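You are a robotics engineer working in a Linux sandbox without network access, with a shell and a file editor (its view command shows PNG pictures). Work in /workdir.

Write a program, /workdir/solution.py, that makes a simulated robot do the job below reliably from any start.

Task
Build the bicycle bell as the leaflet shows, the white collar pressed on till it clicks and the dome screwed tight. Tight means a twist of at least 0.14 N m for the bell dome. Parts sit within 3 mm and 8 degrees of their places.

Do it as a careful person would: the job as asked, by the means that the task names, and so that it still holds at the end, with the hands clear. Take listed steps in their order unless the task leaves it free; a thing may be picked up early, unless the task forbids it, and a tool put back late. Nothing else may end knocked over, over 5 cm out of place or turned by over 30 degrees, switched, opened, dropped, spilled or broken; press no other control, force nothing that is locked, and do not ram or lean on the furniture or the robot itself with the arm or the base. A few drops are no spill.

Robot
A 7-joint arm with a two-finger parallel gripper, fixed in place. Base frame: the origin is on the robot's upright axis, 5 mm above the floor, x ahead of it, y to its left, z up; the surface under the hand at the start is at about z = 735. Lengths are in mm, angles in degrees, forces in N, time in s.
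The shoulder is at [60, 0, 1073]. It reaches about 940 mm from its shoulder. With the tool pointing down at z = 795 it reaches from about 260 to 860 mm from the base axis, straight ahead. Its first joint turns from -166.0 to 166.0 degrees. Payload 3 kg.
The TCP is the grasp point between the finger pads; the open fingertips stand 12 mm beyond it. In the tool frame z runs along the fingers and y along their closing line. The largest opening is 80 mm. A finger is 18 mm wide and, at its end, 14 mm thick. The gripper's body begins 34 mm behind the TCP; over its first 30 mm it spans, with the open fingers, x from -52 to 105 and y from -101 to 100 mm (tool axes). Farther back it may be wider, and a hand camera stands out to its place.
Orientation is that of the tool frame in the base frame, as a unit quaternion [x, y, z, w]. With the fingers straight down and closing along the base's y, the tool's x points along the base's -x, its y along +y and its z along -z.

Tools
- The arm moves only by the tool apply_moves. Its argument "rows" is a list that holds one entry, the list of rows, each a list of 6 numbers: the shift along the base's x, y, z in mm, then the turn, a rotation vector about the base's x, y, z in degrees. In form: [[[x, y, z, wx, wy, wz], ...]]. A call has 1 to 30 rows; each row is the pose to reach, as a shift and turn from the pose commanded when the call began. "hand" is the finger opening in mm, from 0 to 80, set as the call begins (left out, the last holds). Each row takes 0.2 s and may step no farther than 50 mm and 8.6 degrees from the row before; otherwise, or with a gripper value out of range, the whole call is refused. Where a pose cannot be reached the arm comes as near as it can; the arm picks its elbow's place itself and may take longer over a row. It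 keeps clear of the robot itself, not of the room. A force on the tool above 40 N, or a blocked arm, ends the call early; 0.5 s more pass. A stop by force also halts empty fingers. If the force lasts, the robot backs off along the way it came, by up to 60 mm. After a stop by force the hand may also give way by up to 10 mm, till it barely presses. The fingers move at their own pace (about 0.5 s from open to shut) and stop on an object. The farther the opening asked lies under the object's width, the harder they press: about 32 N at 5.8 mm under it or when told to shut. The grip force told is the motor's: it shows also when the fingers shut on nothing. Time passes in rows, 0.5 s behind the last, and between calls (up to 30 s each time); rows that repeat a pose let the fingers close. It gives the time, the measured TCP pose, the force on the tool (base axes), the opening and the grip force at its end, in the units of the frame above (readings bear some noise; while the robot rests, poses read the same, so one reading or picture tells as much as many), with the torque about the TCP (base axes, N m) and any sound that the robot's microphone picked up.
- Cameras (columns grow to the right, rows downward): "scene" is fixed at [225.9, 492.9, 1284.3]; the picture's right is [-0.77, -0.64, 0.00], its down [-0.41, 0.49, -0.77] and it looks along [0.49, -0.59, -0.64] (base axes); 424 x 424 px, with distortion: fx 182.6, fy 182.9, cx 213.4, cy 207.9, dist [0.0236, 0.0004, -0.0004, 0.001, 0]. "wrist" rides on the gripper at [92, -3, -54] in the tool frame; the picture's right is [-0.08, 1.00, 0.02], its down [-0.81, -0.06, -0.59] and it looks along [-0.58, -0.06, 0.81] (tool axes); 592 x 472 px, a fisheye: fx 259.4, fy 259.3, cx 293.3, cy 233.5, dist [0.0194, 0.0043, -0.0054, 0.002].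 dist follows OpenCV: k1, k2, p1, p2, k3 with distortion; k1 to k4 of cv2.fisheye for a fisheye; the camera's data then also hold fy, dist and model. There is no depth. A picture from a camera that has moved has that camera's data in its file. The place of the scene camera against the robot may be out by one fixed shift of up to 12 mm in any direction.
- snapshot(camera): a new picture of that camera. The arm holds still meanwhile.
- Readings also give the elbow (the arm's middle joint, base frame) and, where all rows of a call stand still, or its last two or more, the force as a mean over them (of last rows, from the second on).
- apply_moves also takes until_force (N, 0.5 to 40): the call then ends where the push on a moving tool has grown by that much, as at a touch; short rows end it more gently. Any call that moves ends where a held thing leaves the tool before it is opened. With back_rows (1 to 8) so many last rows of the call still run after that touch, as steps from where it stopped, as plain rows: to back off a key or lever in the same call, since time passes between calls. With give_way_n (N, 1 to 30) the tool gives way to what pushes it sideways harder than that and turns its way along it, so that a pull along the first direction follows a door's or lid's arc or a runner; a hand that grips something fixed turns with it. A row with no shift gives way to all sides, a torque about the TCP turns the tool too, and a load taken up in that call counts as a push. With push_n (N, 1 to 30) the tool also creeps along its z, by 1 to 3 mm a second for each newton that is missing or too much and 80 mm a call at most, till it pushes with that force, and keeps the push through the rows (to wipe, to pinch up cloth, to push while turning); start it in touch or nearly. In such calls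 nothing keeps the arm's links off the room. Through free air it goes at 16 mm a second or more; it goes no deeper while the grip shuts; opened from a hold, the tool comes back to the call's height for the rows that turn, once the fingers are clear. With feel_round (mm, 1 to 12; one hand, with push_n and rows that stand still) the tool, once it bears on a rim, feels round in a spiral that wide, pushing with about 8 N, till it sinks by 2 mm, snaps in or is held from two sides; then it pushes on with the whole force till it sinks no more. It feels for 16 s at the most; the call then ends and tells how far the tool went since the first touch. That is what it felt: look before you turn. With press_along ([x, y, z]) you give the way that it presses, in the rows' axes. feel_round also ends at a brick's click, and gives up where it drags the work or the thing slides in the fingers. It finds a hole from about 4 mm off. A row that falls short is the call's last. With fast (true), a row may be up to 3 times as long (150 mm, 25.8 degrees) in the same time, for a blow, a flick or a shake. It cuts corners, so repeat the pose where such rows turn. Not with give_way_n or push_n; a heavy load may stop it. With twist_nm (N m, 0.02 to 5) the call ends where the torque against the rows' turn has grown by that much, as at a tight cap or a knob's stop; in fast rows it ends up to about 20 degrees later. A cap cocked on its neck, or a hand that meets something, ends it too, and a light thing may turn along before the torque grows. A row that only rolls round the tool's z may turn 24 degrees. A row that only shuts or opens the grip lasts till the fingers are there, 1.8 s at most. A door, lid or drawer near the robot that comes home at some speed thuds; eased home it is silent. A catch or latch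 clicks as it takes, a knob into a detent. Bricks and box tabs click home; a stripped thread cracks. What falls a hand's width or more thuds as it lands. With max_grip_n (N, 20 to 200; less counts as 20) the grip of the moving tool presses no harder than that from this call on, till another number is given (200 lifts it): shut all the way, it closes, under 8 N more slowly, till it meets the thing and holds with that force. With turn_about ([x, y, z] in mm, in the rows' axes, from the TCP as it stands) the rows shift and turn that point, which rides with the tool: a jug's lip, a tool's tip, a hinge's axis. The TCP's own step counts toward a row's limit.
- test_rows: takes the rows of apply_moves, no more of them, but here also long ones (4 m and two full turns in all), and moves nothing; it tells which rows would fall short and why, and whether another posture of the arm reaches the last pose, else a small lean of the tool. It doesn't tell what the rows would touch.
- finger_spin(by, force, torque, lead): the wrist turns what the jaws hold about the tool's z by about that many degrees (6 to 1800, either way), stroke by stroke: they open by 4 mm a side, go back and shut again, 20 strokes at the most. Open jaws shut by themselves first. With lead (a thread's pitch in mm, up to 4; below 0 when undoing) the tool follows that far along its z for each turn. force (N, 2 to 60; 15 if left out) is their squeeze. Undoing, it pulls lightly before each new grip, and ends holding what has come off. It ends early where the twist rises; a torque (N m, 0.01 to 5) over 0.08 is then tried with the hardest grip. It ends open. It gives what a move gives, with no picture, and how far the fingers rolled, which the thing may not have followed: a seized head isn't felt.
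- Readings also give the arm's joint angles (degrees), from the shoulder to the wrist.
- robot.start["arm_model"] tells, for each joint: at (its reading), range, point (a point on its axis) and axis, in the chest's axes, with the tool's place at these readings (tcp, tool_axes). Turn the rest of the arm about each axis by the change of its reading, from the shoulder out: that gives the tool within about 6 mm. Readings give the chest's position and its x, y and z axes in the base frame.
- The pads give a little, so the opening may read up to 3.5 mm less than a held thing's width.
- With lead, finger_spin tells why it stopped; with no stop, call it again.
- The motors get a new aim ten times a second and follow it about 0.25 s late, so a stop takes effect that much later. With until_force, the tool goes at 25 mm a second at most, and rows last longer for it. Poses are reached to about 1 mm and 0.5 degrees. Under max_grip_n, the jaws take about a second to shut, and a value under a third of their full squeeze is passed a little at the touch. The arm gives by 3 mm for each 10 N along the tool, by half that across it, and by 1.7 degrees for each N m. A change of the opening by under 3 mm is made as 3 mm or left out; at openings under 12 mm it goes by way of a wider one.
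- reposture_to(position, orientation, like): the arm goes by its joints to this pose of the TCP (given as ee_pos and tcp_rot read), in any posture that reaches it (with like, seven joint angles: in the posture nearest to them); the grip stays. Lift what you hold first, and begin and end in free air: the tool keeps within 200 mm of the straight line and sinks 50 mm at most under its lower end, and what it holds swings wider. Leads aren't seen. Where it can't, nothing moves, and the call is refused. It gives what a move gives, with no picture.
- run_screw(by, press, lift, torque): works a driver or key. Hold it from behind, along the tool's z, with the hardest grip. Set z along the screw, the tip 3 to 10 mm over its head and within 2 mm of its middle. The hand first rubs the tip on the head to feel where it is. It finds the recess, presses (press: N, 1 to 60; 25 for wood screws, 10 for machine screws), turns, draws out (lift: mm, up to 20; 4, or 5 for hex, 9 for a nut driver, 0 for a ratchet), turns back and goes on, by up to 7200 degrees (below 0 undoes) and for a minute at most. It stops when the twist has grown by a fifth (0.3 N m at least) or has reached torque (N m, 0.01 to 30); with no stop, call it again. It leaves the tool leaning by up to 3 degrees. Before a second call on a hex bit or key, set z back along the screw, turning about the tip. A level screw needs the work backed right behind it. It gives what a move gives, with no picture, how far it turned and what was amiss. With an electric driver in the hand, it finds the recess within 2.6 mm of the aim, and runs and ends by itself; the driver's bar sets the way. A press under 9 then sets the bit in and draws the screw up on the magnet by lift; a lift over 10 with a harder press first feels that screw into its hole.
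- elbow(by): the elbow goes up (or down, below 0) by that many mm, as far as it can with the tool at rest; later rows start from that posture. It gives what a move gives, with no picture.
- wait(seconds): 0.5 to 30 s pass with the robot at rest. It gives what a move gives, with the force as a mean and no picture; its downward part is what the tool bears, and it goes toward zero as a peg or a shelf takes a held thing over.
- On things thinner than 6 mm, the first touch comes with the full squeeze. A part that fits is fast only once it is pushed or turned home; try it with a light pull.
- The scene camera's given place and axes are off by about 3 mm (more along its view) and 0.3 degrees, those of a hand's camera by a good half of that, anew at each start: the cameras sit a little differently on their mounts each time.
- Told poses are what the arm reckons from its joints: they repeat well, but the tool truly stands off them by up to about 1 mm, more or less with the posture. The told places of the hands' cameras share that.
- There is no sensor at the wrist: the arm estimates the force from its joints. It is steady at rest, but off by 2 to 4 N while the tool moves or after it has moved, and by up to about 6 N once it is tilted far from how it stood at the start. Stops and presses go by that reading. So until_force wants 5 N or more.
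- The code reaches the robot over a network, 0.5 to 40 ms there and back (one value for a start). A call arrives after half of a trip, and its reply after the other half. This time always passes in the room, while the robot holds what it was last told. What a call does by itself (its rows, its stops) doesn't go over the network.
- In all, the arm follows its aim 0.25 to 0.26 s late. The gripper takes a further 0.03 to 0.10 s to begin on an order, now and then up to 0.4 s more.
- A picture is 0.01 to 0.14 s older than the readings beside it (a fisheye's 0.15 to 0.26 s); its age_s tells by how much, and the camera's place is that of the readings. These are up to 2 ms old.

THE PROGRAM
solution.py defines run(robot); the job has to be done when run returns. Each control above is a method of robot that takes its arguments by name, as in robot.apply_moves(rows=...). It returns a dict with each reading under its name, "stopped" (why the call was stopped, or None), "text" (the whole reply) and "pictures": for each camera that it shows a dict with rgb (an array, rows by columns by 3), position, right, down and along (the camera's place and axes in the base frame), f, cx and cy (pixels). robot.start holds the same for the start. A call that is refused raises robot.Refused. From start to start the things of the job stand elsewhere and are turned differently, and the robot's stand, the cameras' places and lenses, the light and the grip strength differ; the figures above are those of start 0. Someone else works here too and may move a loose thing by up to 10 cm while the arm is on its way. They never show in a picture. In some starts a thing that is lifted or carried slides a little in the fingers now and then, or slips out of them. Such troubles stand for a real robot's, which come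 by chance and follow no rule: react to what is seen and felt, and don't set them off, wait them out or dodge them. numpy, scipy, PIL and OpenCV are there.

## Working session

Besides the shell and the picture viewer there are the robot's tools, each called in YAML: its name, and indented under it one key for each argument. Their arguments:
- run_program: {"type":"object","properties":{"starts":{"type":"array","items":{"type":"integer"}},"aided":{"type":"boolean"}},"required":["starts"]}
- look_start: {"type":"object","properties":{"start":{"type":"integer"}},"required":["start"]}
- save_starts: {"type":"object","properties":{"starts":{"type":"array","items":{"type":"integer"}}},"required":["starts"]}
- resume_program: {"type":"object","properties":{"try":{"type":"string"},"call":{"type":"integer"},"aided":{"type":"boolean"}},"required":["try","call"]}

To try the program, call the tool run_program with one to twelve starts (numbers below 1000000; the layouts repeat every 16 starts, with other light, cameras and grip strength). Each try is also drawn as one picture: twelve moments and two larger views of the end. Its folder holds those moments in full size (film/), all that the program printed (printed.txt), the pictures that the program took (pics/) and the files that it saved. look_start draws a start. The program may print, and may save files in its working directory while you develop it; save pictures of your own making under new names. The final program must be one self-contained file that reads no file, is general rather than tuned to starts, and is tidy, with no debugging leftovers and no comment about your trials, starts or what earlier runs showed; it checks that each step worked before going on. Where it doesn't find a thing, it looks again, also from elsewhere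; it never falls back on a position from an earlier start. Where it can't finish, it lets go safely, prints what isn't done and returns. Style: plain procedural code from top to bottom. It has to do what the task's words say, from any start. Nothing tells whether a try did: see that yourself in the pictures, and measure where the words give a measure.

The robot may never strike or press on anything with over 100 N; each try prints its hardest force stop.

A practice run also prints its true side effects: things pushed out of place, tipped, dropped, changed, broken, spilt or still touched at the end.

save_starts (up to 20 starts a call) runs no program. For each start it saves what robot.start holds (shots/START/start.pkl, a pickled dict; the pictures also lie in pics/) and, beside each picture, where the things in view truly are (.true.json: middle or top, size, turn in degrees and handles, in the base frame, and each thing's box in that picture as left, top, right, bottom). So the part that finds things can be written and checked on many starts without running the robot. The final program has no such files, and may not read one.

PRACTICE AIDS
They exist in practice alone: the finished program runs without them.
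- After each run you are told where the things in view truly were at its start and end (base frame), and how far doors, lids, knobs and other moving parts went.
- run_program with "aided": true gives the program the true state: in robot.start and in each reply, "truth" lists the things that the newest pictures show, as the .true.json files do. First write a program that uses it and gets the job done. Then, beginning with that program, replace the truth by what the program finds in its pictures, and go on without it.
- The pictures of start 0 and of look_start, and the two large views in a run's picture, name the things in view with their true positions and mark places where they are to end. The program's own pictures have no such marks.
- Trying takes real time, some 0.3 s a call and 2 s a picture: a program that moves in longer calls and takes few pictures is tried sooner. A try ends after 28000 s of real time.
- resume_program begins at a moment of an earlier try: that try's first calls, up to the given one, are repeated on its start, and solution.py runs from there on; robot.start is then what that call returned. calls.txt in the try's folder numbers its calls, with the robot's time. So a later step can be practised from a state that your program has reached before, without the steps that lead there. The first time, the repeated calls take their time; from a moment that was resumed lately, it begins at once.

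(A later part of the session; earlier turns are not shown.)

View /workdir/my/w0.png

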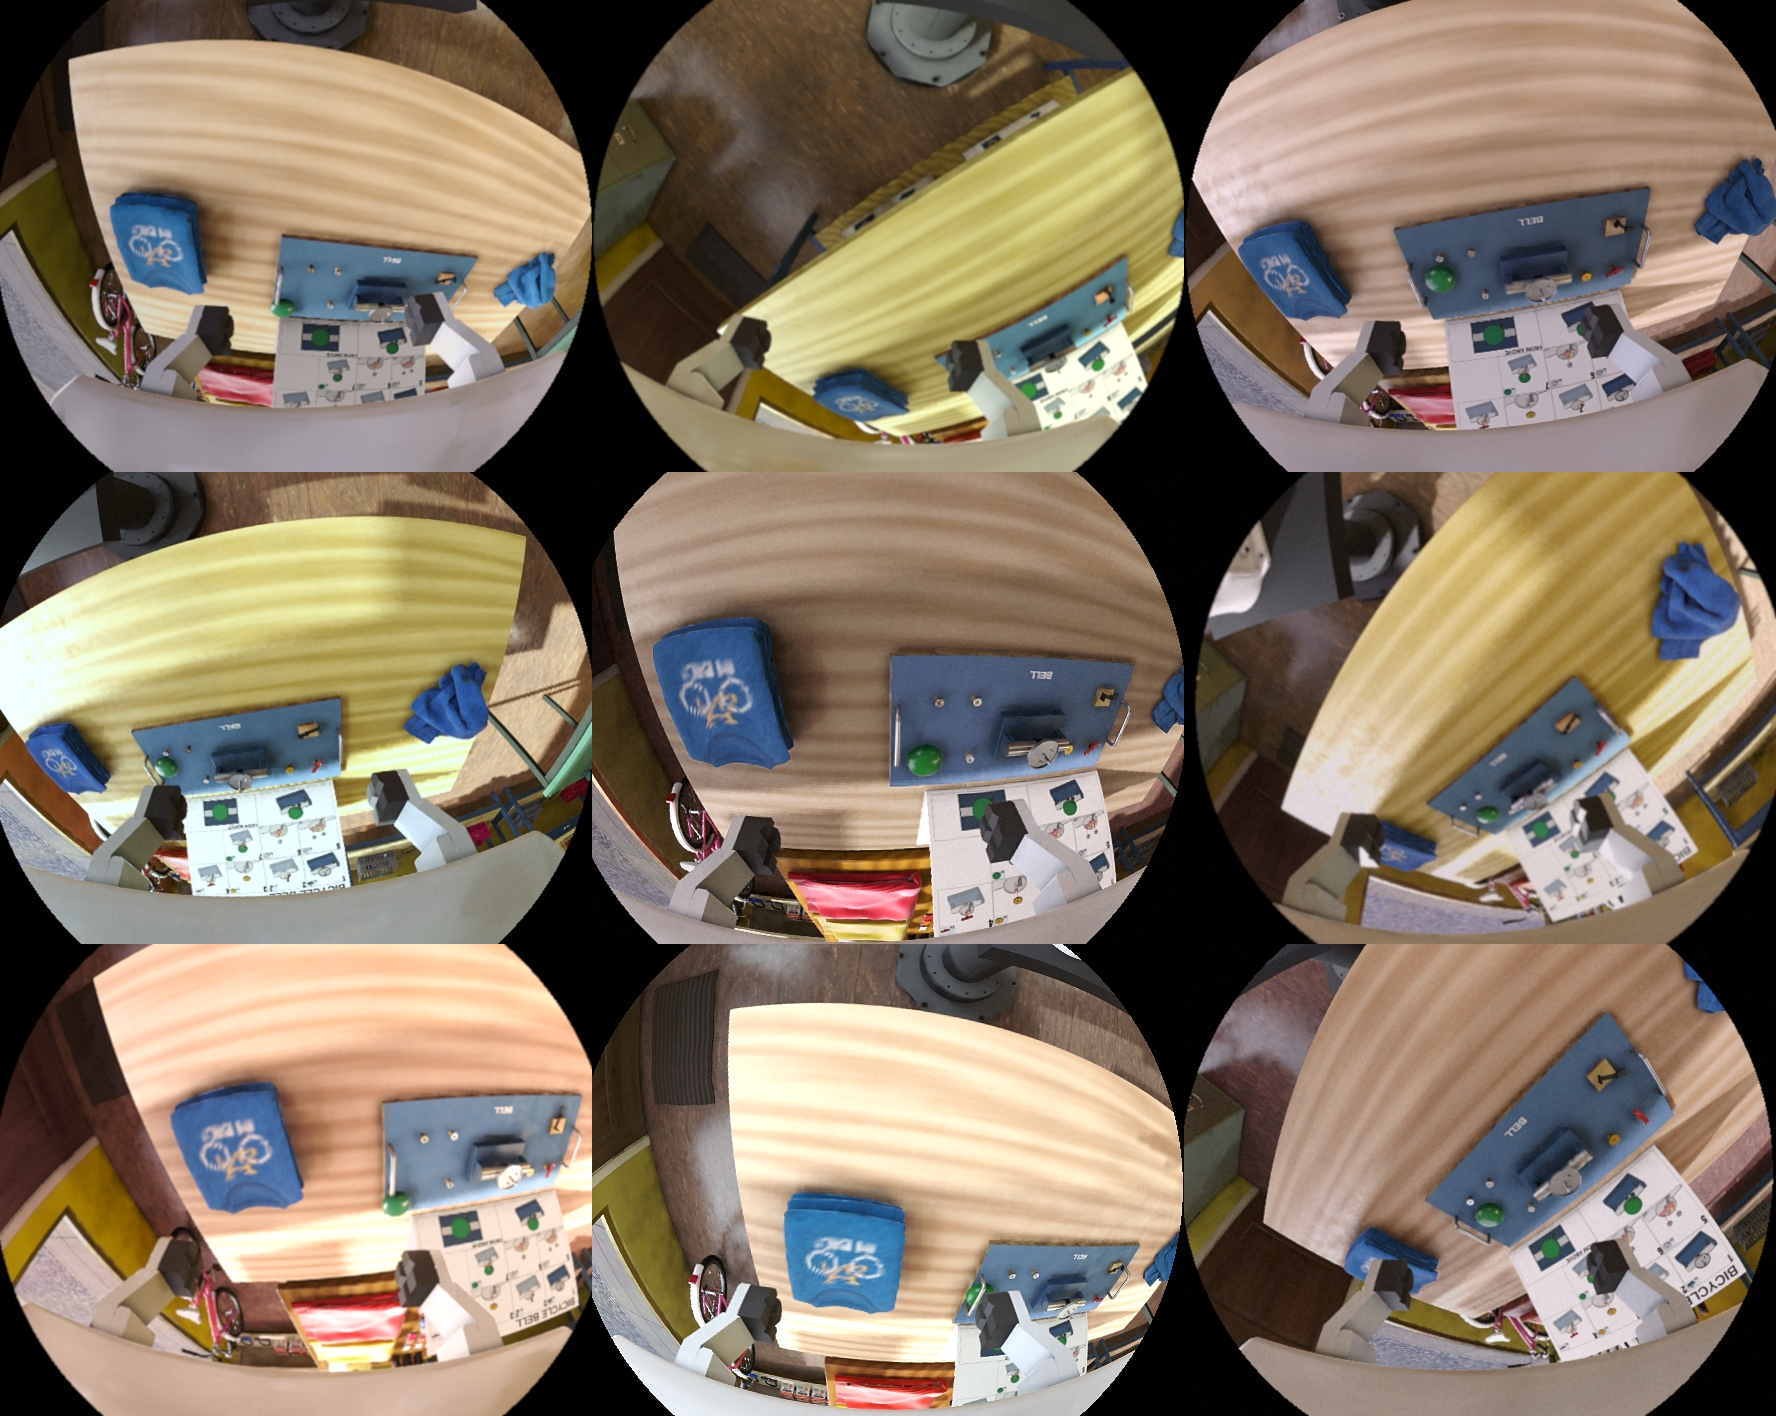

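View /workdir/my/s0.png

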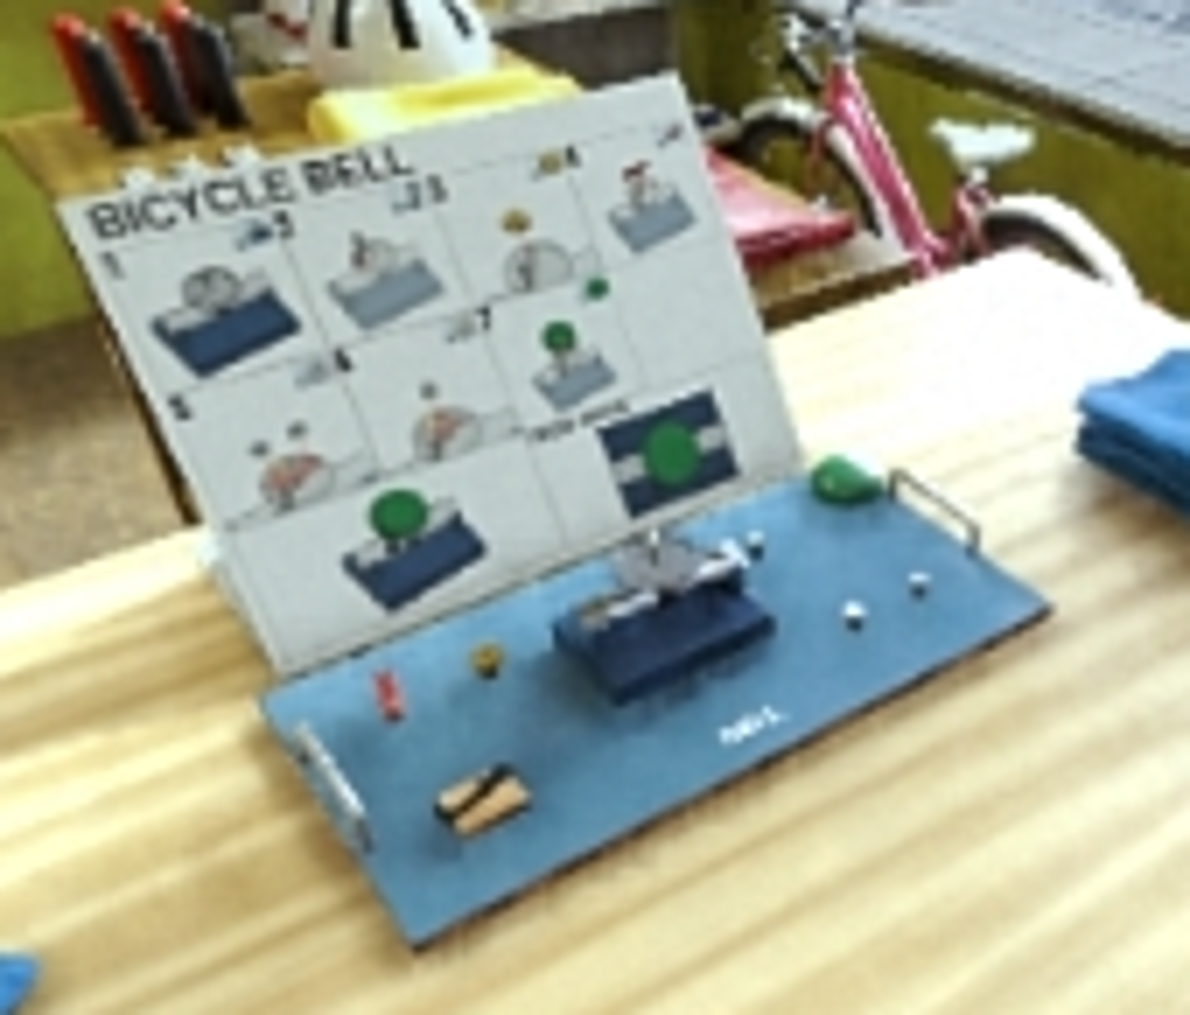

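```bash
cd /workdir; ls; python - <<E
import json, numpy as np, pickle
for i in range(16):
    T={}
    for c in ['scene','wrist']:
        for t in json.load(open(f'shots/{i}/pics/000_{c}.true.json'))['things']:
            T[(t['name'],tuple(t['centre']))]=t
    s=pickle.load(open(f'shots/{i}/start.pkl','rb'))
    b=[t for t in T.values() if t['name']=='bell kit board']
    out=f'{i} ee {s["ee_pos"]} '
    if b:
        b=b[0]; a=np.radians(b['yaw']); R=np.array([[np.cos(a),np.sin(a)],[-np.sin(a),np.cos(a)]])
        out+=f"board {b['centre']} {b['yaw']} | "
        for t in T.values():
            if 'shirt' in t['name'] or t is b or 'board' in t['name']: continue
            p=R@(np.array(t['centre'][:2])-b['centre'][:2])
            out+=f"{t['name'].split()[-1]} {p.round().astype(int).tolist()} y{(t['yaw']-b['yaw'])%360:.0f}; "
    else:
        out+=str([(t['name'].split()[-1],t['centre'][:2]) for t in T.values() if 'shirt' not in t['name']])
    print(out)
E
```

```text
my
pics
shots
start0
0 ee [371.8, -63.1, 1073.5] [('lever', [710.0, 251.0]), ('dome', [766.0, -138.0])]
1 ee [398.5, -103.5, 1006.9] [('lever', [575.0, 387.0]), ('wheel', [692.0, 403.0]), ('arm', [650.0, 450.0]), ('dome', [840.0, 155.0])]
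2 ee [465.4, 267.9, 1046.9] board [674.0, 367.0, 754.0] -82.0 | lever [-175, -53] y84; wheel [-105, 50] y163; arm [-168, 51] y198; ring [107, -55] y350; dome [177, -3] y234; stand [0, 10] y0; 
3 ee [297.7, 474.0, 1108.8] [('lever', [564.0, 549.0]), ('wheel', [673.0, 505.0]), ('arm', [665.0, 567.0]), ('dome', [654.0, 207.0])]
4 ee [527.7, -95.6, 1047.1] board [692.0, 153.0, 769.0] -93.0 | lever [-166, -61] y112; wheel [-105, 49] y351; arm [-168, 48] y222; ring [108, -54] y208; ring [164, -53] y2; collar [100, 50] y90; dome [173, 56] y144; stand [0, 10] y0; 
5 ee [225.2, 421.6, 1082.3] [('lever', [425.0, 595.0]), ('wheel', [538.0, 627.0]), ('arm', [493.0, 672.0]), ('dome', [697.0, 421.0])]
6 ee [548.5, -43.0, 1087.9] [('lever', [574.0, 458.0]), ('wheel', [704.0, 436.0]), ('arm', [692.0, 497.0]), ('ring', [644.0, 207.0]), ('ring', [655.0, 152.0]), ('collar', [745.0, 235.0]), ('dome', [805.0, 139.0])]
7 ee [399.9, -263.0, 1047.2] [('lever', [715.0, 302.0]), ('arm', [817.0, 299.0]), ('dome', [740.0, -68.0])]
8 ee [423.9, 358.1, 1063.9] board [574.0, 470.0, 759.0] -46.0 | lever [-168, -45] y85; wheel [-105, 50] y357; arm [-168, 50] y100; dome [172, 2] y31; stand [0, 10] y0; 
9 ee [470.5, 119.8, 1053.9] [('lever', [336.0, 609.0]), ('wheel', [446.0, 647.0]), ('arm', [399.0, 689.0]), ('ring', [533.0, 427.0]), ('ring', [575.0, 389.0]), ('collar', [598.0, 510.0]), ('dome', [624.0, 411.0])]
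10 ee [344.5, 382.7, 1091.0] [('lever', [732.0, 195.0]), ('arm', [827.0, 201.0]), ('dome', [767.0, -113.0])]
11 ee [365.3, 422.2, 1097.4] board [619.0, 320.0, 770.0] -77.0 | lever [-162, -52] y315; wheel [-105, 50] y359; arm [-168, 51] y330; dome [192, 72] y296; stand [0, 10] y0; 
12 ee [434.4, 216.1, 1037.5] board [719.0, 104.0, 772.0] -102.0 | lever [-150, -46] y38; wheel [-105, 50] y3; arm [-168, 49] y38; ring [108, -54] y180; ring [164, -54] y349; dome [229, 81] y297; stand [0, 10] y0; 
13 ee [411.7, -243.0, 1094.3] [('lever', [651.0, 317.0]), ('wheel', [745.0, 265.0]), ('arm', [747.0, 328.0]), ('dome', [758.0, 4.0])]
14 ee [356.5, 329.2, 1055.9] board [665.0, 340.0, 759.0] -83.0 | lever [-154, -63] y162; wheel [-106, 50] y354; arm [-168, 50] y77; dome [154, 68] y2; stand [-1, 10] y0; 
15 ee [486.4, -171.3, 1118.9] [('lever', [619.0, 403.0]), ('wheel', [722.0, 376.0]), ('arm', [716.0, 439.0]), ('dome', [750.0, 103.0])]
```

```bash
cd /workdir; cat > lib0.py <<'E'
import pickle
import numpy as np
import cv2
from scipy.spatial.transform import Rotation as Rot

S = {}

def note(r):
    S['r'] = r
    S['p'] = np.array(r['ee_pos'], float)
    S['R'] = Rot.from_quat(r['tcp_rot']).as_matrix()
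    return r

def down(yaw, tilt=0.0):
    """tool down; -x of the tool along heading yaw; tilt>0 leans fingers toward the heading"""
    return (Rot.from_euler('z', yaw, degrees=True) * Rot.from_euler('y', 180 - tilt, degrees=True)).as_matrix()

def move(robot, p, R=None, step=40.0, astep=8.0, hold=0, **kw):
    R = S['R'] if R is None else R
    d = np.array(p, float) - S['p']
    w = Rot.from_matrix(R @ S['R'].T).as_rotvec(degrees=True)
    n = int(max(1, np.ceil(np.linalg.norm(d) / step), np.ceil(np.linalg.norm(w) / astep)))
    n = min(n, 30 - hold)
    rows = [list(map(float, np.r_[d, w] * (i + 1) / n)) for i in range(n)]
    rows += [rows[-1]] * hold
    return note(robot.apply_moves(rows=[rows], **kw))

def brief(r):
    return {k: r.get(k) for k in ('clock', 'ee_pos', 'tcp_rot', 'force', 'grip_width', 'grasp_force', 'stopped', 'joint angles')}
E
cat > ex1.py <<'E'
def run(robot):
    note(robot.start)
    print(robot.start.get('truth'))
    b = np.array([619.0, 320.0, 758.0]); a = np.radians(-77)
    ex = np.array([np.cos(a), np.sin(a), 0]); ey = np.array([-np.sin(a), np.cos(a), 0]); ez = np.array([0, 0, 1.0])
    yaw = 13
    log = []
    def shot(x, y, z, dyaw=0, tilt=0):
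        p = b + x * ex + y * ey + z * ez
        r = move(robot, p, down(yaw + dyaw, tilt))
        print('goal', p.round(1), brief(r), list(r['pictures'].keys()))
        if not log: print(r['text']); print(r.keys())
        r = note(robot.snapshot(camera='wrist'))
        if not log: print(r['text']); print(r.keys())
        log.append(r)
    shot(0, -40, 230)
    shot(0, -20, 250, 0, 30)
    shot(0, 40, 240, 0, 30)
    shot(0, 0, 130)
    shot(0, 50, 115)
    shot(-150, 0, 130)
    shot(-150, -20, 55)
    shot(-135, 60, 55)
    shot(-135, 0, 150)
    shot(135, 0, 150)
    shot(135, -20, 55)
    shot(120, 60, 55)
    pickle.dump(log, open('log.pkl', 'wb'))
E
cat lib0.py ex1.py > solution.py
```

```text
(no output)
```

run_program:
  starts: [11]
  aided: true

```text
start 11: the program crashed; ended at 2 s after 2 calls; force stops 0; side effects: none; picture: runs/002_start11/film.png
truly, at the start (base frame, mm): thumb lever middle [532.0, 466.0, 772.0], turned -122.0 degrees; gear wheel middle [644.0, 434.0, 770.0], turned -78.0 degrees; striker arm middle [631.0, 495.0, 775.0], turned -107.0 degrees; bell dome middle [732.0, 149.0, 769.0], turned -141.0 degrees; bell stand middle [629.0, 322.0, 802.0], turned -77.0 degrees; bell kit board middle [619.0, 320.0, 770.0], turned -77.0 degrees
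truly, at the end (base frame, mm): thumb lever middle [532.0, 466.0, 772.0], turned -122.0 degrees; gear wheel middle [644.0, 434.0, 770.0], turned -78.0 degrees; striker arm middle [631.0, 495.0, 775.0], turned -107.0 degrees; striker ring middle [589.0, 204.0, 770.0], turned -86.0 degrees; striker ring middle [602.0, 149.0, 770.0], turned 112.0 degrees; retaining collar middle [690.0, 234.0, 772.0], turned 13.0 degrees; bell dome middle [732.0, 149.0, 769.0], turned -141.0 degrees; bell stand middle [629.0, 322.0, 802.0], turned -77.0 degrees; bell kit board middle [619.0, 320.0, 770.0], turned -77.0 degrees; bell leaflet middle [866.0, 314.0, 879.0], turned -76.0 degrees
[{'name': 'thumb lever', 'centre': [532.0, 466.0, 772.0], 'size': [32.0, 49.0, 12.0], 'yaw': -122.0, 'tilt': 0, 'foot_top_z': [766.0, 778.0]}, {'name': 'gear wheel', 'centre': [644.0, 434.0, 770.0], 'size': [19.0, 19.0, 6.0], 'yaw': -78.0, 'tilt': 0, 'foot_top_z': [767.0, 773.0]}, {'name': 'striker arm', 'centre': [631.0, 495.0, 775.0], 'size': [43.0, 12.0, 16.0], 'yaw': -107.0, 'tilt': 0, 'foot_top_z': [767.0, 783.0]}, {'name': 'bell dome', 'centre': [732.0, 149.0, 769.0], 'size': [58.0, 58.0, 22.0], 'yaw': -141.0, 'tilt': 0, 'foot_top_z': [758.0, 780.0]}, {'name': 'bell stand', 'centre': [629.0, 322.0, 802.0], 'size': [120.0, 84.0, 86.0], 'yaw': -77.0, 'tilt': 0, 'foot_top_z': [758.0, 845.0]}, {'name': 'bell kit board', 'centre': [619.0, 320.0, 770.0], 'size': [460.0, 240.0, 47.0], 'yaw': -77.0, 'tilt': 0, 'foot_top_z': [746.0, 794.0]}]
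goal [580. 311. 988.] {'clock': 1.9, 'ee_pos': [580.0, 311.0, 987.9], 'tcp_rot': [-0.112, 0.994, 0.0, -0.001], 'force': [-0.7, -0.4, 0.4], 'grip_width': 80.2, 'grasp_force': 0.0, 'stopped': None, 'joint angles': [39.3, 15.0, -8.9, 111.7, 2.9, 53.6, 16.2]} []
clock: 1.9
ee_pos: [580.0, 311.0, 987.9]
tcp_rot: [-0.112, 0.994, 0.0, -0.001]
force: [-0.7, -0.4, 0.4]
wrist_torque: [-0.03, -0.1, 0.2]
grip_width: 80.2
grasp_force: 0.0
joint angles: [39.3, 15.0, -8.9, 111.7, 2.9, 53.6, 16.2]
elbow: [191.9, 92.0, 1356.9]
joints allow a turn about the tool's z of: [110.0, -230.0]
chest position: [-0.1, -0.0, 1073.0]
chest axes: [[1.0, 0.0, 0.0001], [0.0, 1.0, 0.0], [-0.0001, 0.0, 1.0]]
dict_keys(['stopped', 'text', 'clock', 'ee_pos', 'tcp_rot', 'force', 'wrist_torque', 'grip_width', 'grasp_force', 'joint angles', 'elbow', "joints allow a turn about the tool's z of", 'chest position', 'chest axes', 'truth', 'pictures'])
Traceback (most recent call last):
  File "solution.py", line 45, in run
    shot(0, -40, 230)
    ~~~~^^^^^^^^^^^^^
  File "solution.py", line 42, in shot
    r = note(robot.snapshot(camera='wrist'))
  File "solution.py", line 10, in note
    S['p'] = np.array(r['ee_pos'], float)
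                      ~^^^^^^^^^^
KeyError: 'ee_pos'
```

```bash
cd /workdir; sed -i "s/r = note(robot.snapshot(camera='wrist'))/r = dict(S['r'], **robot.snapshot(camera='wrist'))/" ex1.py; sed -i "s/    print(robot.start.get('truth'))//" ex1.py; cat lib0.py ex1.py > solution.py
```

```text
(no output)
```

run_program:
  starts: [11]
  aided: true

```text
start 11: the program ran to its end; ended at 17 s after 24 calls; force stops 0; side effects: none; picture: runs/003_start11/film.png
truly, at the start (base frame, mm): thumb lever middle [532.0, 466.0, 772.0], turned -122.0 degrees; gear wheel middle [644.0, 434.0, 770.0], turned -78.0 degrees; striker arm middle [631.0, 495.0, 775.0], turned -107.0 degrees; bell dome middle [732.0, 149.0, 769.0], turned -141.0 degrees; bell stand middle [629.0, 322.0, 802.0], turned -77.0 degrees; bell kit board middle [619.0, 320.0, 770.0], turned -77.0 degrees
truly, at the end (base frame, mm): thumb lever middle [532.0, 466.0, 772.0], turned -122.0 degrees; striker arm middle [631.0, 495.0, 775.0], turned -107.0 degrees; striker ring middle [589.0, 204.0, 770.0], turned -86.0 degrees; striker ring middle [602.0, 149.0, 770.0], turned 112.0 degrees; retaining collar middle [690.0, 234.0, 772.0], turned 13.0 degrees; bell dome middle [732.0, 149.0, 769.0], turned -141.0 degrees; bell stand middle [629.0, 322.0, 802.0], turned -77.0 degrees; bell kit board middle [619.0, 320.0, 770.0], turned -77.0 degrees; bell leaflet middle [866.0, 314.0, 879.0], turned -76.0 degrees; folded blue t-shirt middle [654.0, -151.0, 798.0], turned -77.0 degrees; folded blue t-shirt middle [655.0, -150.0, 777.0], turned -76.0 degrees; folded blue t-shirt middle [660.0, -157.0, 756.0], turned -79.0 degrees
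4, -1.5], 'grip_width': 80.2, 'grasp_force': 0.1, 'stopped': None, 'joint angles': [40.4, 18.2, -12.3, 116.5, -15.0, 17.6, 30.2]} []
goal [619. 320. 888.] {'clock': 5.5, 'ee_pos': [619.0, 320.1, 889.2], 'tcp_rot': [-0.117, 0.993, -0.001, 0.002], 'force': [0.3, -0.4, -0.1], 'grip_width': 80.2, 'grasp_force': 0.2, 'stopped': None, 'joint angles': [33.2, 29.2, -3.7, 105.9, 2.4, 44.9, 15.0]} []
goal [667.7 331.2 873. ] {'clock': 6.4, 'ee_pos': [668.4, 330.9, 872.3], 'tcp_rot': [-0.112, 0.994, 0.002, -0.003], 'force': [-0.7, -0.8, -0.2], 'grip_width': 80.2, 'grasp_force': 0.1, 'stopped': None, 'joint angles': [31.3, 38.6, -3.4, 92.4, 3.1, 49.4, 13.8]} []
goal [585.3 466.2 888. ] {'clock': 8.5, 'ee_pos': [586.4, 464.6, 887.5], 'tcp_rot': [-0.111, 0.994, -0.001, 0.003], 'force': [-0.1, 0.7, -0.4], 'grip_width': 80.2, 'grasp_force': 0.0, 'stopped': None, 'joint angles': [42.6, 38.6, -1.4, 89.9, 0.8, 51.3, 28.3]} []
goal [565.8 461.7 813. ] {'clock': 9.4, 'ee_pos': [565.7, 462.6, 814.8], 'tcp_rot': [-0.116, 0.993, -0.001, -0.002], 'force': [0.6, -1.1, -0.1], 'grip_width': 80.2, 'grasp_force': 0.0, 'stopped': None, 'joint angles': [43.1, 43.1, -0.7, 94.0, 0.7, 43.1, 28.8]} []
goal [647.1 465.  813. ] {'clock': 11.3, 'ee_pos': [645.3, 466.3, 811.5], 'tcp_rot': [-0.112, 0.994, 0.001, 0.0], 'force': [0.6, -0.4, 0.0], 'grip_width': 80.2, 'grasp_force': 0.1, 'stopped': None, 'joint angles': [39.2, 54.8, -0.9, 72.9, 1.1, 52.3, 25.2]} []
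goal [588.6 451.5 908. ] {'clock': 13.2, 'ee_pos': [589.3, 451.1, 907.8], 'tcp_rot': [-0.112, 0.994, 0.001, -0.001], 'force': [-0.1, -0.2, -0.6], 'grip_width': 80.2, 'grasp_force': 0.0, 'stopped': None, 'joint angles': [40.9, 35.8, -0.6, 91.3, 0.6, 52.9, 27.3]} []
goal [649.4 188.5 908. ] {'clock': 15.2, 'ee_pos': [649.1, 188.5, 907.9], 'tcp_rot': [-0.113, 0.994, 0.002, 0.001], 'force': [0.0, 0.1, -0.4], 'grip_width': 80.2, 'grasp_force': 0.0, 'stopped': None, 'joint angles': [23.8, 23.6, -6.4, 111.8, 3.9, 44.7, 2.1]} []
goal [629.9 184.  813. ] {'clock': 16.3, 'ee_pos': [630.6, 183.7, 812.6], 'tcp_rot': [-0.112, 0.994, -0.001, 0.001], 'force': [0.6, -1.3, 0.4], 'grip_width': 80.2, 'grasp_force': 0.2, 'stopped': None, 'joint angles': [23.2, 31.6, -5.2, 116.1, 4.9, 32.4, 1.8]} []
goal [704.5 216.6 813. ] {'clock': 17.4, 'ee_pos': [704.6, 216.8, 813.6], 'tcp_rot': [-0.117, 0.993, -0.004, -0.002], 'force': [-0.2, -0.8, -0.9], 'grip_width': 80.2, 'grasp_force': 0.0, 'stopped': None, 'joint angles': [22.9, 42.6, -4.8, 95.4, 4.3, 42.3, 2.8]} []
```

```bash
cd /workdir; ls runs/003_start11 runs/003_start11/pics | head -60 | tr '\n' ' '; cat > mont.py <<'E'
import sys, numpy as np
from PIL import Image
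out, cols, scale = sys.argv[1], int(sys.argv[2]), float(sys.argv[3])
ims=[Image.open(f).convert('RGB') for f in sys.argv[4:]]
w=max(i.width for i in ims); h=max(i.height for i in ims)
rows=(len(ims)+cols-1)//cols
M=Image.new('RGB',(cols*w,rows*h))
for k,i in enumerate(ims): M.paste(i,((k%cols)*w,(k//cols)*h))
M.resize((int(M.width*scale),int(M.height*scale)),Image.BICUBIC).save(out)
E
python mont.py my/a.png 3 1 runs/003_start11/pics/0{02,04,06,08,10,12,14,16,18,20,22,24}_wrist.png 2>&1 | tail -1
```

```text
runs/003_start11: calls.txt film film.png log.pkl pics printed.txt solution.py  runs/003_start11/pics: 000_scene.json 000_scene.png 000_wrist.json 000_wrist.png 002_wrist.json 002_wrist.png 004_wrist.json 004_wrist.png 006_wrist.json 006_wrist.png 009_wrist.json 009_wrist.png 011_wrist.json 011_wrist.png 013_wrist.json 013_wrist.png 015_wrist.json 015_wrist.png 018_wrist.json 018_wrist.png 020_wrist.json 020_wrist.png 022_wrist.json 022_wrist.png 024_wrist.json 024_wrist.png 027_wrist.json 027_wrist.png FileNotFoundError: [Errno 2] No such file or directory: 'runs/003_start11/pics/008_wrist.png'
```

```bash
cd /workdir; python mont.py my/a.png 3 1 $(ls runs/003_start11/pics/*_wrist.png | tail -12); head -c 1500 runs/003_start11/calls.txt
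```

```text
1 1.9 s apply_moves
2 1.9 s snapshot
3 3.2 s apply_moves
4 3.3 s snapshot
5 4.2 s apply_moves
6 4.2 s snapshot
7 5.5 s apply_moves
8 5.5 s snapshot
9 6.4 s apply_moves
10 6.5 s snapshot
11 8.5 s apply_moves
12 8.5 s snapshot
13 9.4 s apply_moves
14 9.5 s snapshot
15 11.3 s apply_moves
16 11.3 s snapshot
17 13.2 s apply_moves
18 13.2 s snapshot
19 15.2 s apply_moves
20 15.2 s snapshot
21 16.3 s apply_moves
22 16.3 s snapshot
23 17.4 s apply_moves
24 17.4 s snapshot
```

View /workdir/my/a.png

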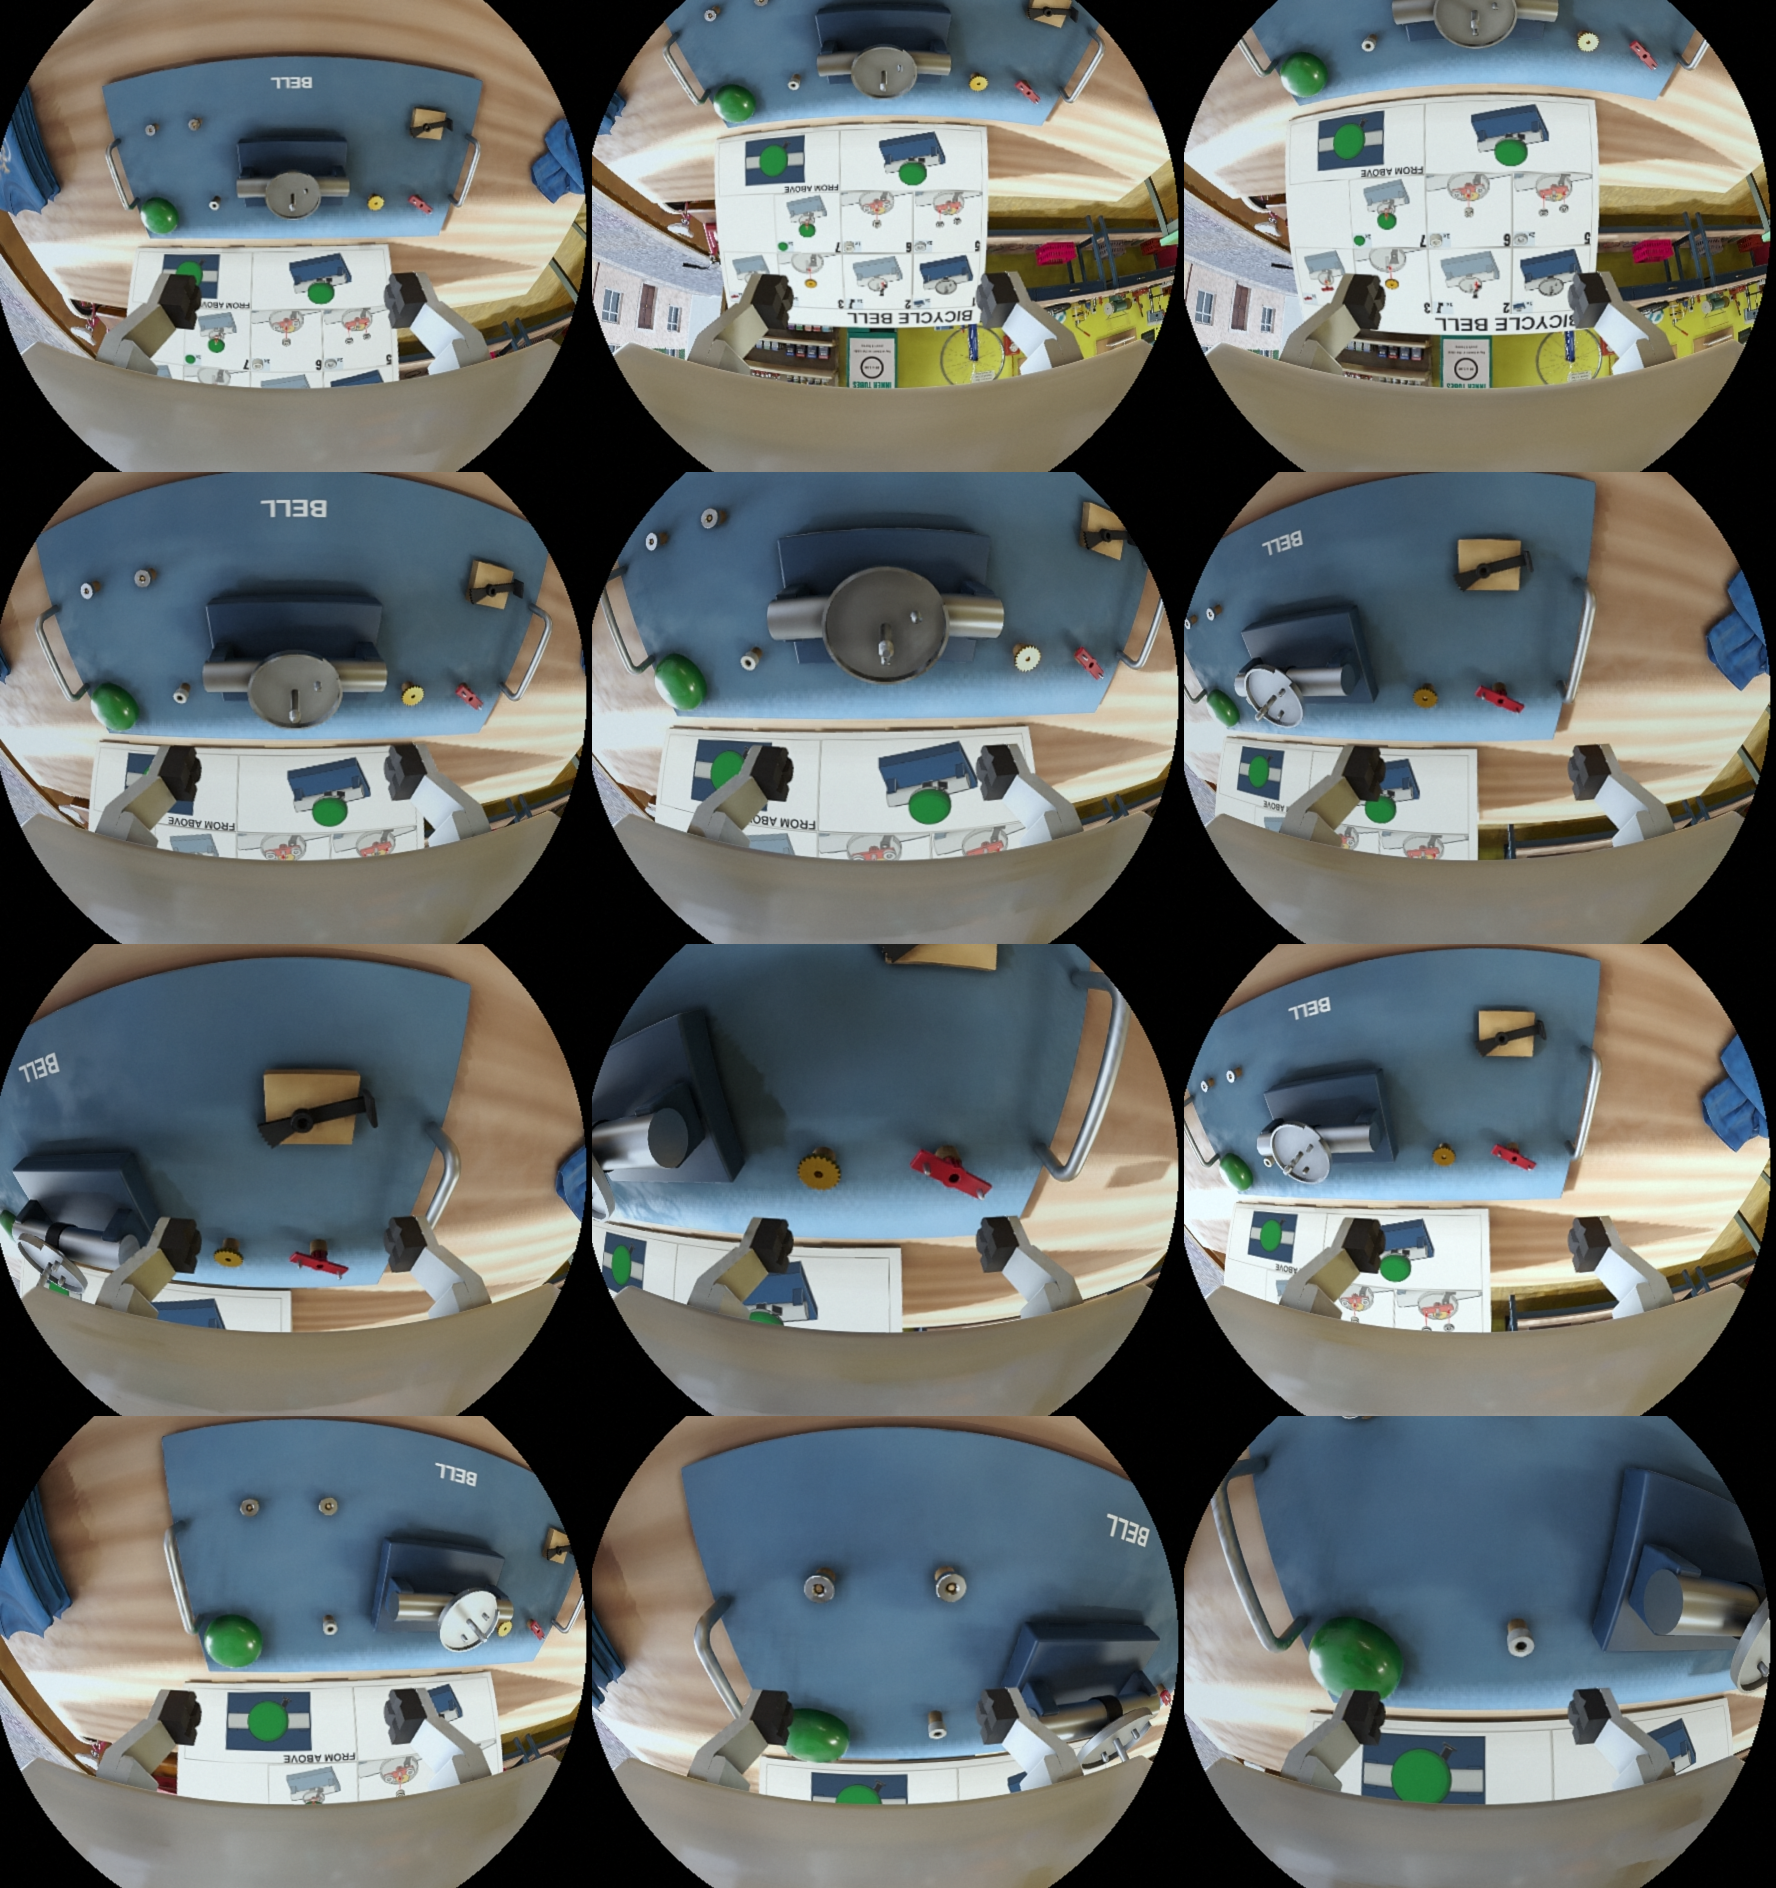

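```bash
cd /workdir; cat > cam.py <<'E'
import numpy as np, cv2
def axes(c): return np.array([c['right'], c['down'], c['along']], float)
def project(c, P):
    Q = (np.asarray(P, float) - np.asarray(c['position'], float)) @ axes(c).T
    k = c['dist']
    if c['model'] == 'fisheye':
        r = np.hypot(Q[..., 0], Q[..., 1]) + 1e-9
        t = np.arctan2(r, Q[..., 2]); t2 = t * t
        s = t * (1 + t2 * (k[0] + t2 * (k[1] + t2 * (k[2] + t2 * k[3])))) / r
        x, y = Q[..., 0] * s, Q[..., 1] * s
    else:
        a, b = Q[..., 0] / Q[..., 2], Q[..., 1] / Q[..., 2]; r2 = a * a + b * b
        s = 1 + r2 * (k[0] + r2 * (k[1] + r2 * k[4]))
        x = a * s + 2 * k[2] * a * b + k[3] * (r2 + 2 * a * a); y = b * s + k[2] * (r2 + 2 * b * b) + 2 * k[3] * a * b
    return np.stack([c['f'] * x + c['cx'], c['fy'] * y + c['cy']], -1)
def ray(c, uv):
    uv = np.asarray(uv, float)
    x = (uv[..., 0] - c['cx']) / c['f']; y = (uv[..., 1] - c['cy']) / c['fy']
    d = np.hypot(x, y) + 1e-12; t = d.copy(); k = c['dist']
    for _ in range(8):
        t2 = t * t; t = d / (1 + t2 * (k[0] + t2 * (k[1] + t2 * (k[2] + t2 * k[3]))))
    return np.stack([np.sin(t) * x / d, np.sin(t) * y / d, np.cos(t)], -1) @ axes(c)
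def tri(cs, uvs):
    A = np.zeros((3, 3)); b = np.zeros(3)
    for c, uv in zip(cs, uvs):
        d = ray(c, uv); d /= np.linalg.norm(d); M = np.eye(3) - np.outer(d, d); A += M; b += M @ np.asarray(c['position'], float)
    p = np.linalg.solve(A, b)
    return p, [np.round(project(c, p) - uv, 1) for c, uv in zip(cs, uvs)]
def plane(c, o, ex, ey, w, h, res):
    u = (np.arange(int(w / res)) + .5) * res - w / 2; v = h / 2 - (np.arange(int(h / res)) + .5) * res
    P = np.asarray(o, float) + u[None, :, None] * np.asarray(ex) + v[:, None, None] * np.asarray(ey)
    m = project(c, P).astype(np.float32)
    return cv2.remap(c['rgb'], m[..., 0], m[..., 1], cv2.INTER_CUBIC)
E
python - <<'E'
import pickle, numpy as np
from cam import *
L=pickle.load(open('runs/003_start11/log.pkl','rb'))
for t in L[2]['truth']: print(t)
c=[l['pictures']['wrist'] for l in L]
print(tri([c[1],c[2]],[(987-592,126),(1594-1184,100)]))
print(tri([c[1],c[2]],[(717-592,140),(1290-1184,118)]))
print(tri([c[1],c[2]],[(849-592,317),(1436-1184,319)]))
print(tri([c[1],c[2]],[(773-592,161),(1348-1184,142)]))
E
```

```text
{'name': 'thumb lever', 'centre': [532.0, 466.0, 772.0], 'size': [32.0, 49.0, 12.0], 'yaw': -122.0, 'tilt': 0, 'foot_top_z': [766.0, 778.0]}
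{'name': 'gear wheel', 'centre': [644.0, 434.0, 770.0], 'size': [19.0, 19.0, 6.0], 'yaw': -78.0, 'tilt': 0, 'foot_top_z': [767.0, 773.0]}
{'name': 'striker arm', 'centre': [631.0, 495.0, 775.0], 'size': [43.0, 12.0, 16.0], 'yaw': -107.0, 'tilt': 0, 'foot_top_z': [767.0, 783.0]}
{'name': 'striker ring', 'centre': [589.0, 204.0, 770.0], 'size': [13.0, 13.0, 4.0], 'yaw': -86.0, 'tilt': 0, 'foot_top_z': [768.0, 772.0]}
{'name': 'striker ring', 'centre': [602.0, 149.0, 770.0], 'size': [13.0, 13.0, 4.0], 'yaw': 112.0, 'tilt': 0, 'foot_top_z': [768.0, 772.0]}
{'name': 'retaining collar', 'centre': [690.0, 234.0, 772.0], 'size': [12.0, 12.0, 7.0], 'yaw': 13.0, 'tilt': 0, 'foot_top_z': [768.0, 775.0]}
{'name': 'bell dome', 'centre': [732.0, 149.0, 769.0], 'size': [58.0, 58.0, 22.0], 'yaw': -141.0, 'tilt': 0, 'foot_top_z': [758.0, 780.0]}
{'name': 'bell stand', 'centre': [629.0, 322.0, 802.0], 'size': [120.0, 84.0, 86.0], 'yaw': -77.0, 'tilt': 0, 'foot_top_z': [758.0, 845.0]}
{'name': 'bell kit board', 'centre': [619.0, 320.0, 770.0], 'size': [460.0, 240.0, 47.0], 'yaw': -77.0, 'tilt': 0, 'foot_top_z': [746.0, 794.0]}
{'name': 'bell leaflet', 'centre': [866.0, 314.0, 879.0], 'size': [420.0, 193.0, 265.0], 'yaw': -76.0, 'tilt': 0, 'foot_top_z': [746.0, 1012.0]}
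(array([724.53044784, 497.06232206, 750.80273592]), [array([-1.1, -0.6]), array([1.3, 0.6])])
(array([794.33476959, 114.71608288, 774.02070651]), [array([ 0.9, -0.9]), array([-1.,  1.])])
(array([847.29475969, 325.59758103, 995.59684752]), [array([-0.1, -2.9]), array([0.1, 3.5])])
(array([806.5485493 , 205.15052166, 800.56150974]), [array([-0.3,  0.3]), array([ 0.4, -0.3])])
```

```bash
cd /workdir; cat > ex1.py <<'E'
def run(robot):
    note(robot.start)
    c = robot.start['pictures']['wrist']
    off = S['R'].T @ (np.array(c['position']) - S['p'])
    b = np.array([619.0, 320.0, 758.0]); a = np.radians(-77)
    ex = np.array([np.cos(a), np.sin(a), 0]); ey = np.array([-np.sin(a), np.cos(a), 0]); ez = np.array([0, 0, 1.0])
    log = []
    def shot(p, R):
        r = move(robot, p, R, hold=2)
        print('goal', p.round(1), r['ee_pos'], r['stopped'])
        log.append(dict(S['r'], **robot.snapshot(camera='wrist')))
    o = np.array([773, 291, 748.0]); l = np.radians(26)
    up = np.sin(l) * ey + np.cos(l) * ez; n = -np.cos(l) * ey + np.sin(l) * ez
    R = down(14, 42)
    move(robot, b + 260 * ez, R)
    for u, v in [(-150, 230), (-50, 230), (50, 230), (150, 230), (-150, 150), (-50, 150), (50, 150), (110, 150), (110, 85)]:
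        shot(o + u * ex + v * up + 120 * n - R @ off, R)
    move(robot, b + 200 * ez + 100 * ex, R)
    st = b + 10 * ey
    move(robot, st + 150 * ez, down(13))
    for yaw in (13, 73, 133, 13, -47, -107):
        R = down(yaw)
        shot(st + 110 * ez - R[:, 0] * 45, R)
    R = down(13)
    shot(st + 110 * ez - R[:, 0] * 75, R)
    pickle.dump(log, open('log.pkl', 'wb'))
E
cat lib0.py ex1.py > solution.py
```

```text
(no output)
```

run_program:
  starts: [11]
  aided: true

```text
start 11: the program ran to its end; ended at 40 s after 35 calls; force stops 0; side effects: none; picture: runs/004_start11/film.png
truly, at the start (base frame, mm): thumb lever middle [532.0, 466.0, 772.0], turned -122.0 degrees; gear wheel middle [644.0, 434.0, 770.0], turned -78.0 degrees; striker arm middle [631.0, 495.0, 775.0], turned -107.0 degrees; bell dome middle [732.0, 149.0, 769.0], turned -141.0 degrees; bell stand middle [629.0, 322.0, 802.0], turned -77.0 degrees; bell kit board middle [619.0, 320.0, 770.0], turned -77.0 degrees
truly, at the end (base frame, mm): thumb lever middle [532.0, 466.0, 772.0], turned -122.0 degrees; gear wheel middle [644.0, 434.0, 770.0], turned -78.0 degrees; striker arm middle [631.0, 495.0, 775.0], turned -107.0 degrees; striker ring middle [589.0, 204.0, 770.0], turned -86.0 degrees; striker ring middle [602.0, 149.0, 770.0], turned 112.0 degrees; retaining collar middle [690.0, 234.0, 772.0], turned 13.0 degrees; bell dome middle [732.0, 149.0, 769.0], turned -141.0 degrees; bell stand middle [629.0, 322.0, 802.0], turned -77.0 degrees; bell kit board middle [619.0, 320.0, 770.0], turned -77.0 degrees; bell leaflet middle [866.0, 314.0, 879.0], turned -76.0 degrees
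goal [ 826.6  457.6 1024.5] [826.7, 457.8, 1024.1] None
goal [ 849.1  360.2 1024.5] [849.1, 359.9, 1024.9] None
goal [ 871.6  262.8 1024.5] [871.4, 262.6, 1024.0] None
goal [ 894.1  165.3 1024.5] [894.7, 165.8, 1024.4] None
goal [792.5 449.7 952.6] [792.0, 449.9, 953.2] None
goal [815.  352.3 952.6] [814.7, 352.4, 952.4] None
goal [837.5 254.9 952.6] [837.3, 254.9, 952.6] None
goal [851.  196.4 952.6] [851.4, 196.3, 952.4] None
goal [823.2 190.  894.2] [823.5, 190.0, 894.9] None
goal [672.6 332.4 868. ] [672.1, 333.2, 868.1] None
goal [641.9 365.3 868. ] [642.5, 365.1, 868.5] None
goal [598.1 355.2 868. ] [598.2, 355.4, 867.9] None
goal [672.6 332.4 868. ] [672.5, 332.2, 867.9] None
goal [659.4 289.3 868. ] [659.2, 289.4, 868.4] None
goal [615.6 279.2 868. ] [615.6, 279.7, 867.2] None
goal [701.8 339.1 868. ] [701.8, 338.4, 868.6] None
```

```bash
cd /workdir; python - <<'E'
import pickle, numpy as np
from cam import *
from PIL import Image
L=pickle.load(open('runs/004_start11/log.pkl','rb'))
c=[l['pictures']['wrist'] for l in L]
a = np.radians(-77)
ex = np.array([np.cos(a), np.sin(a), 0]); ey = np.array([-np.sin(a), np.cos(a), 0]); ez = np.array([0, 0, 1.0])
o = np.array([773, 291, 748.0]); l = np.radians(26)
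up = np.sin(l) * ey + np.cos(l) * ez
ims=[plane(c[i],o+u*ex+(v-(25 if i==8 else 0))*up,ex,up,130,110,0.22) for i,(u,v) in enumerate([(-150, 230), (-50, 230), (50, 230), (150, 230), (-150, 150), (-50, 150), (50, 150), (110, 150), (110, 85)])]
Image.fromarray(np.vstack([np.hstack(ims[i:i+3]) for i in (0,3,6)])).save('my/a.png')
E
```

```text
(no output)
```

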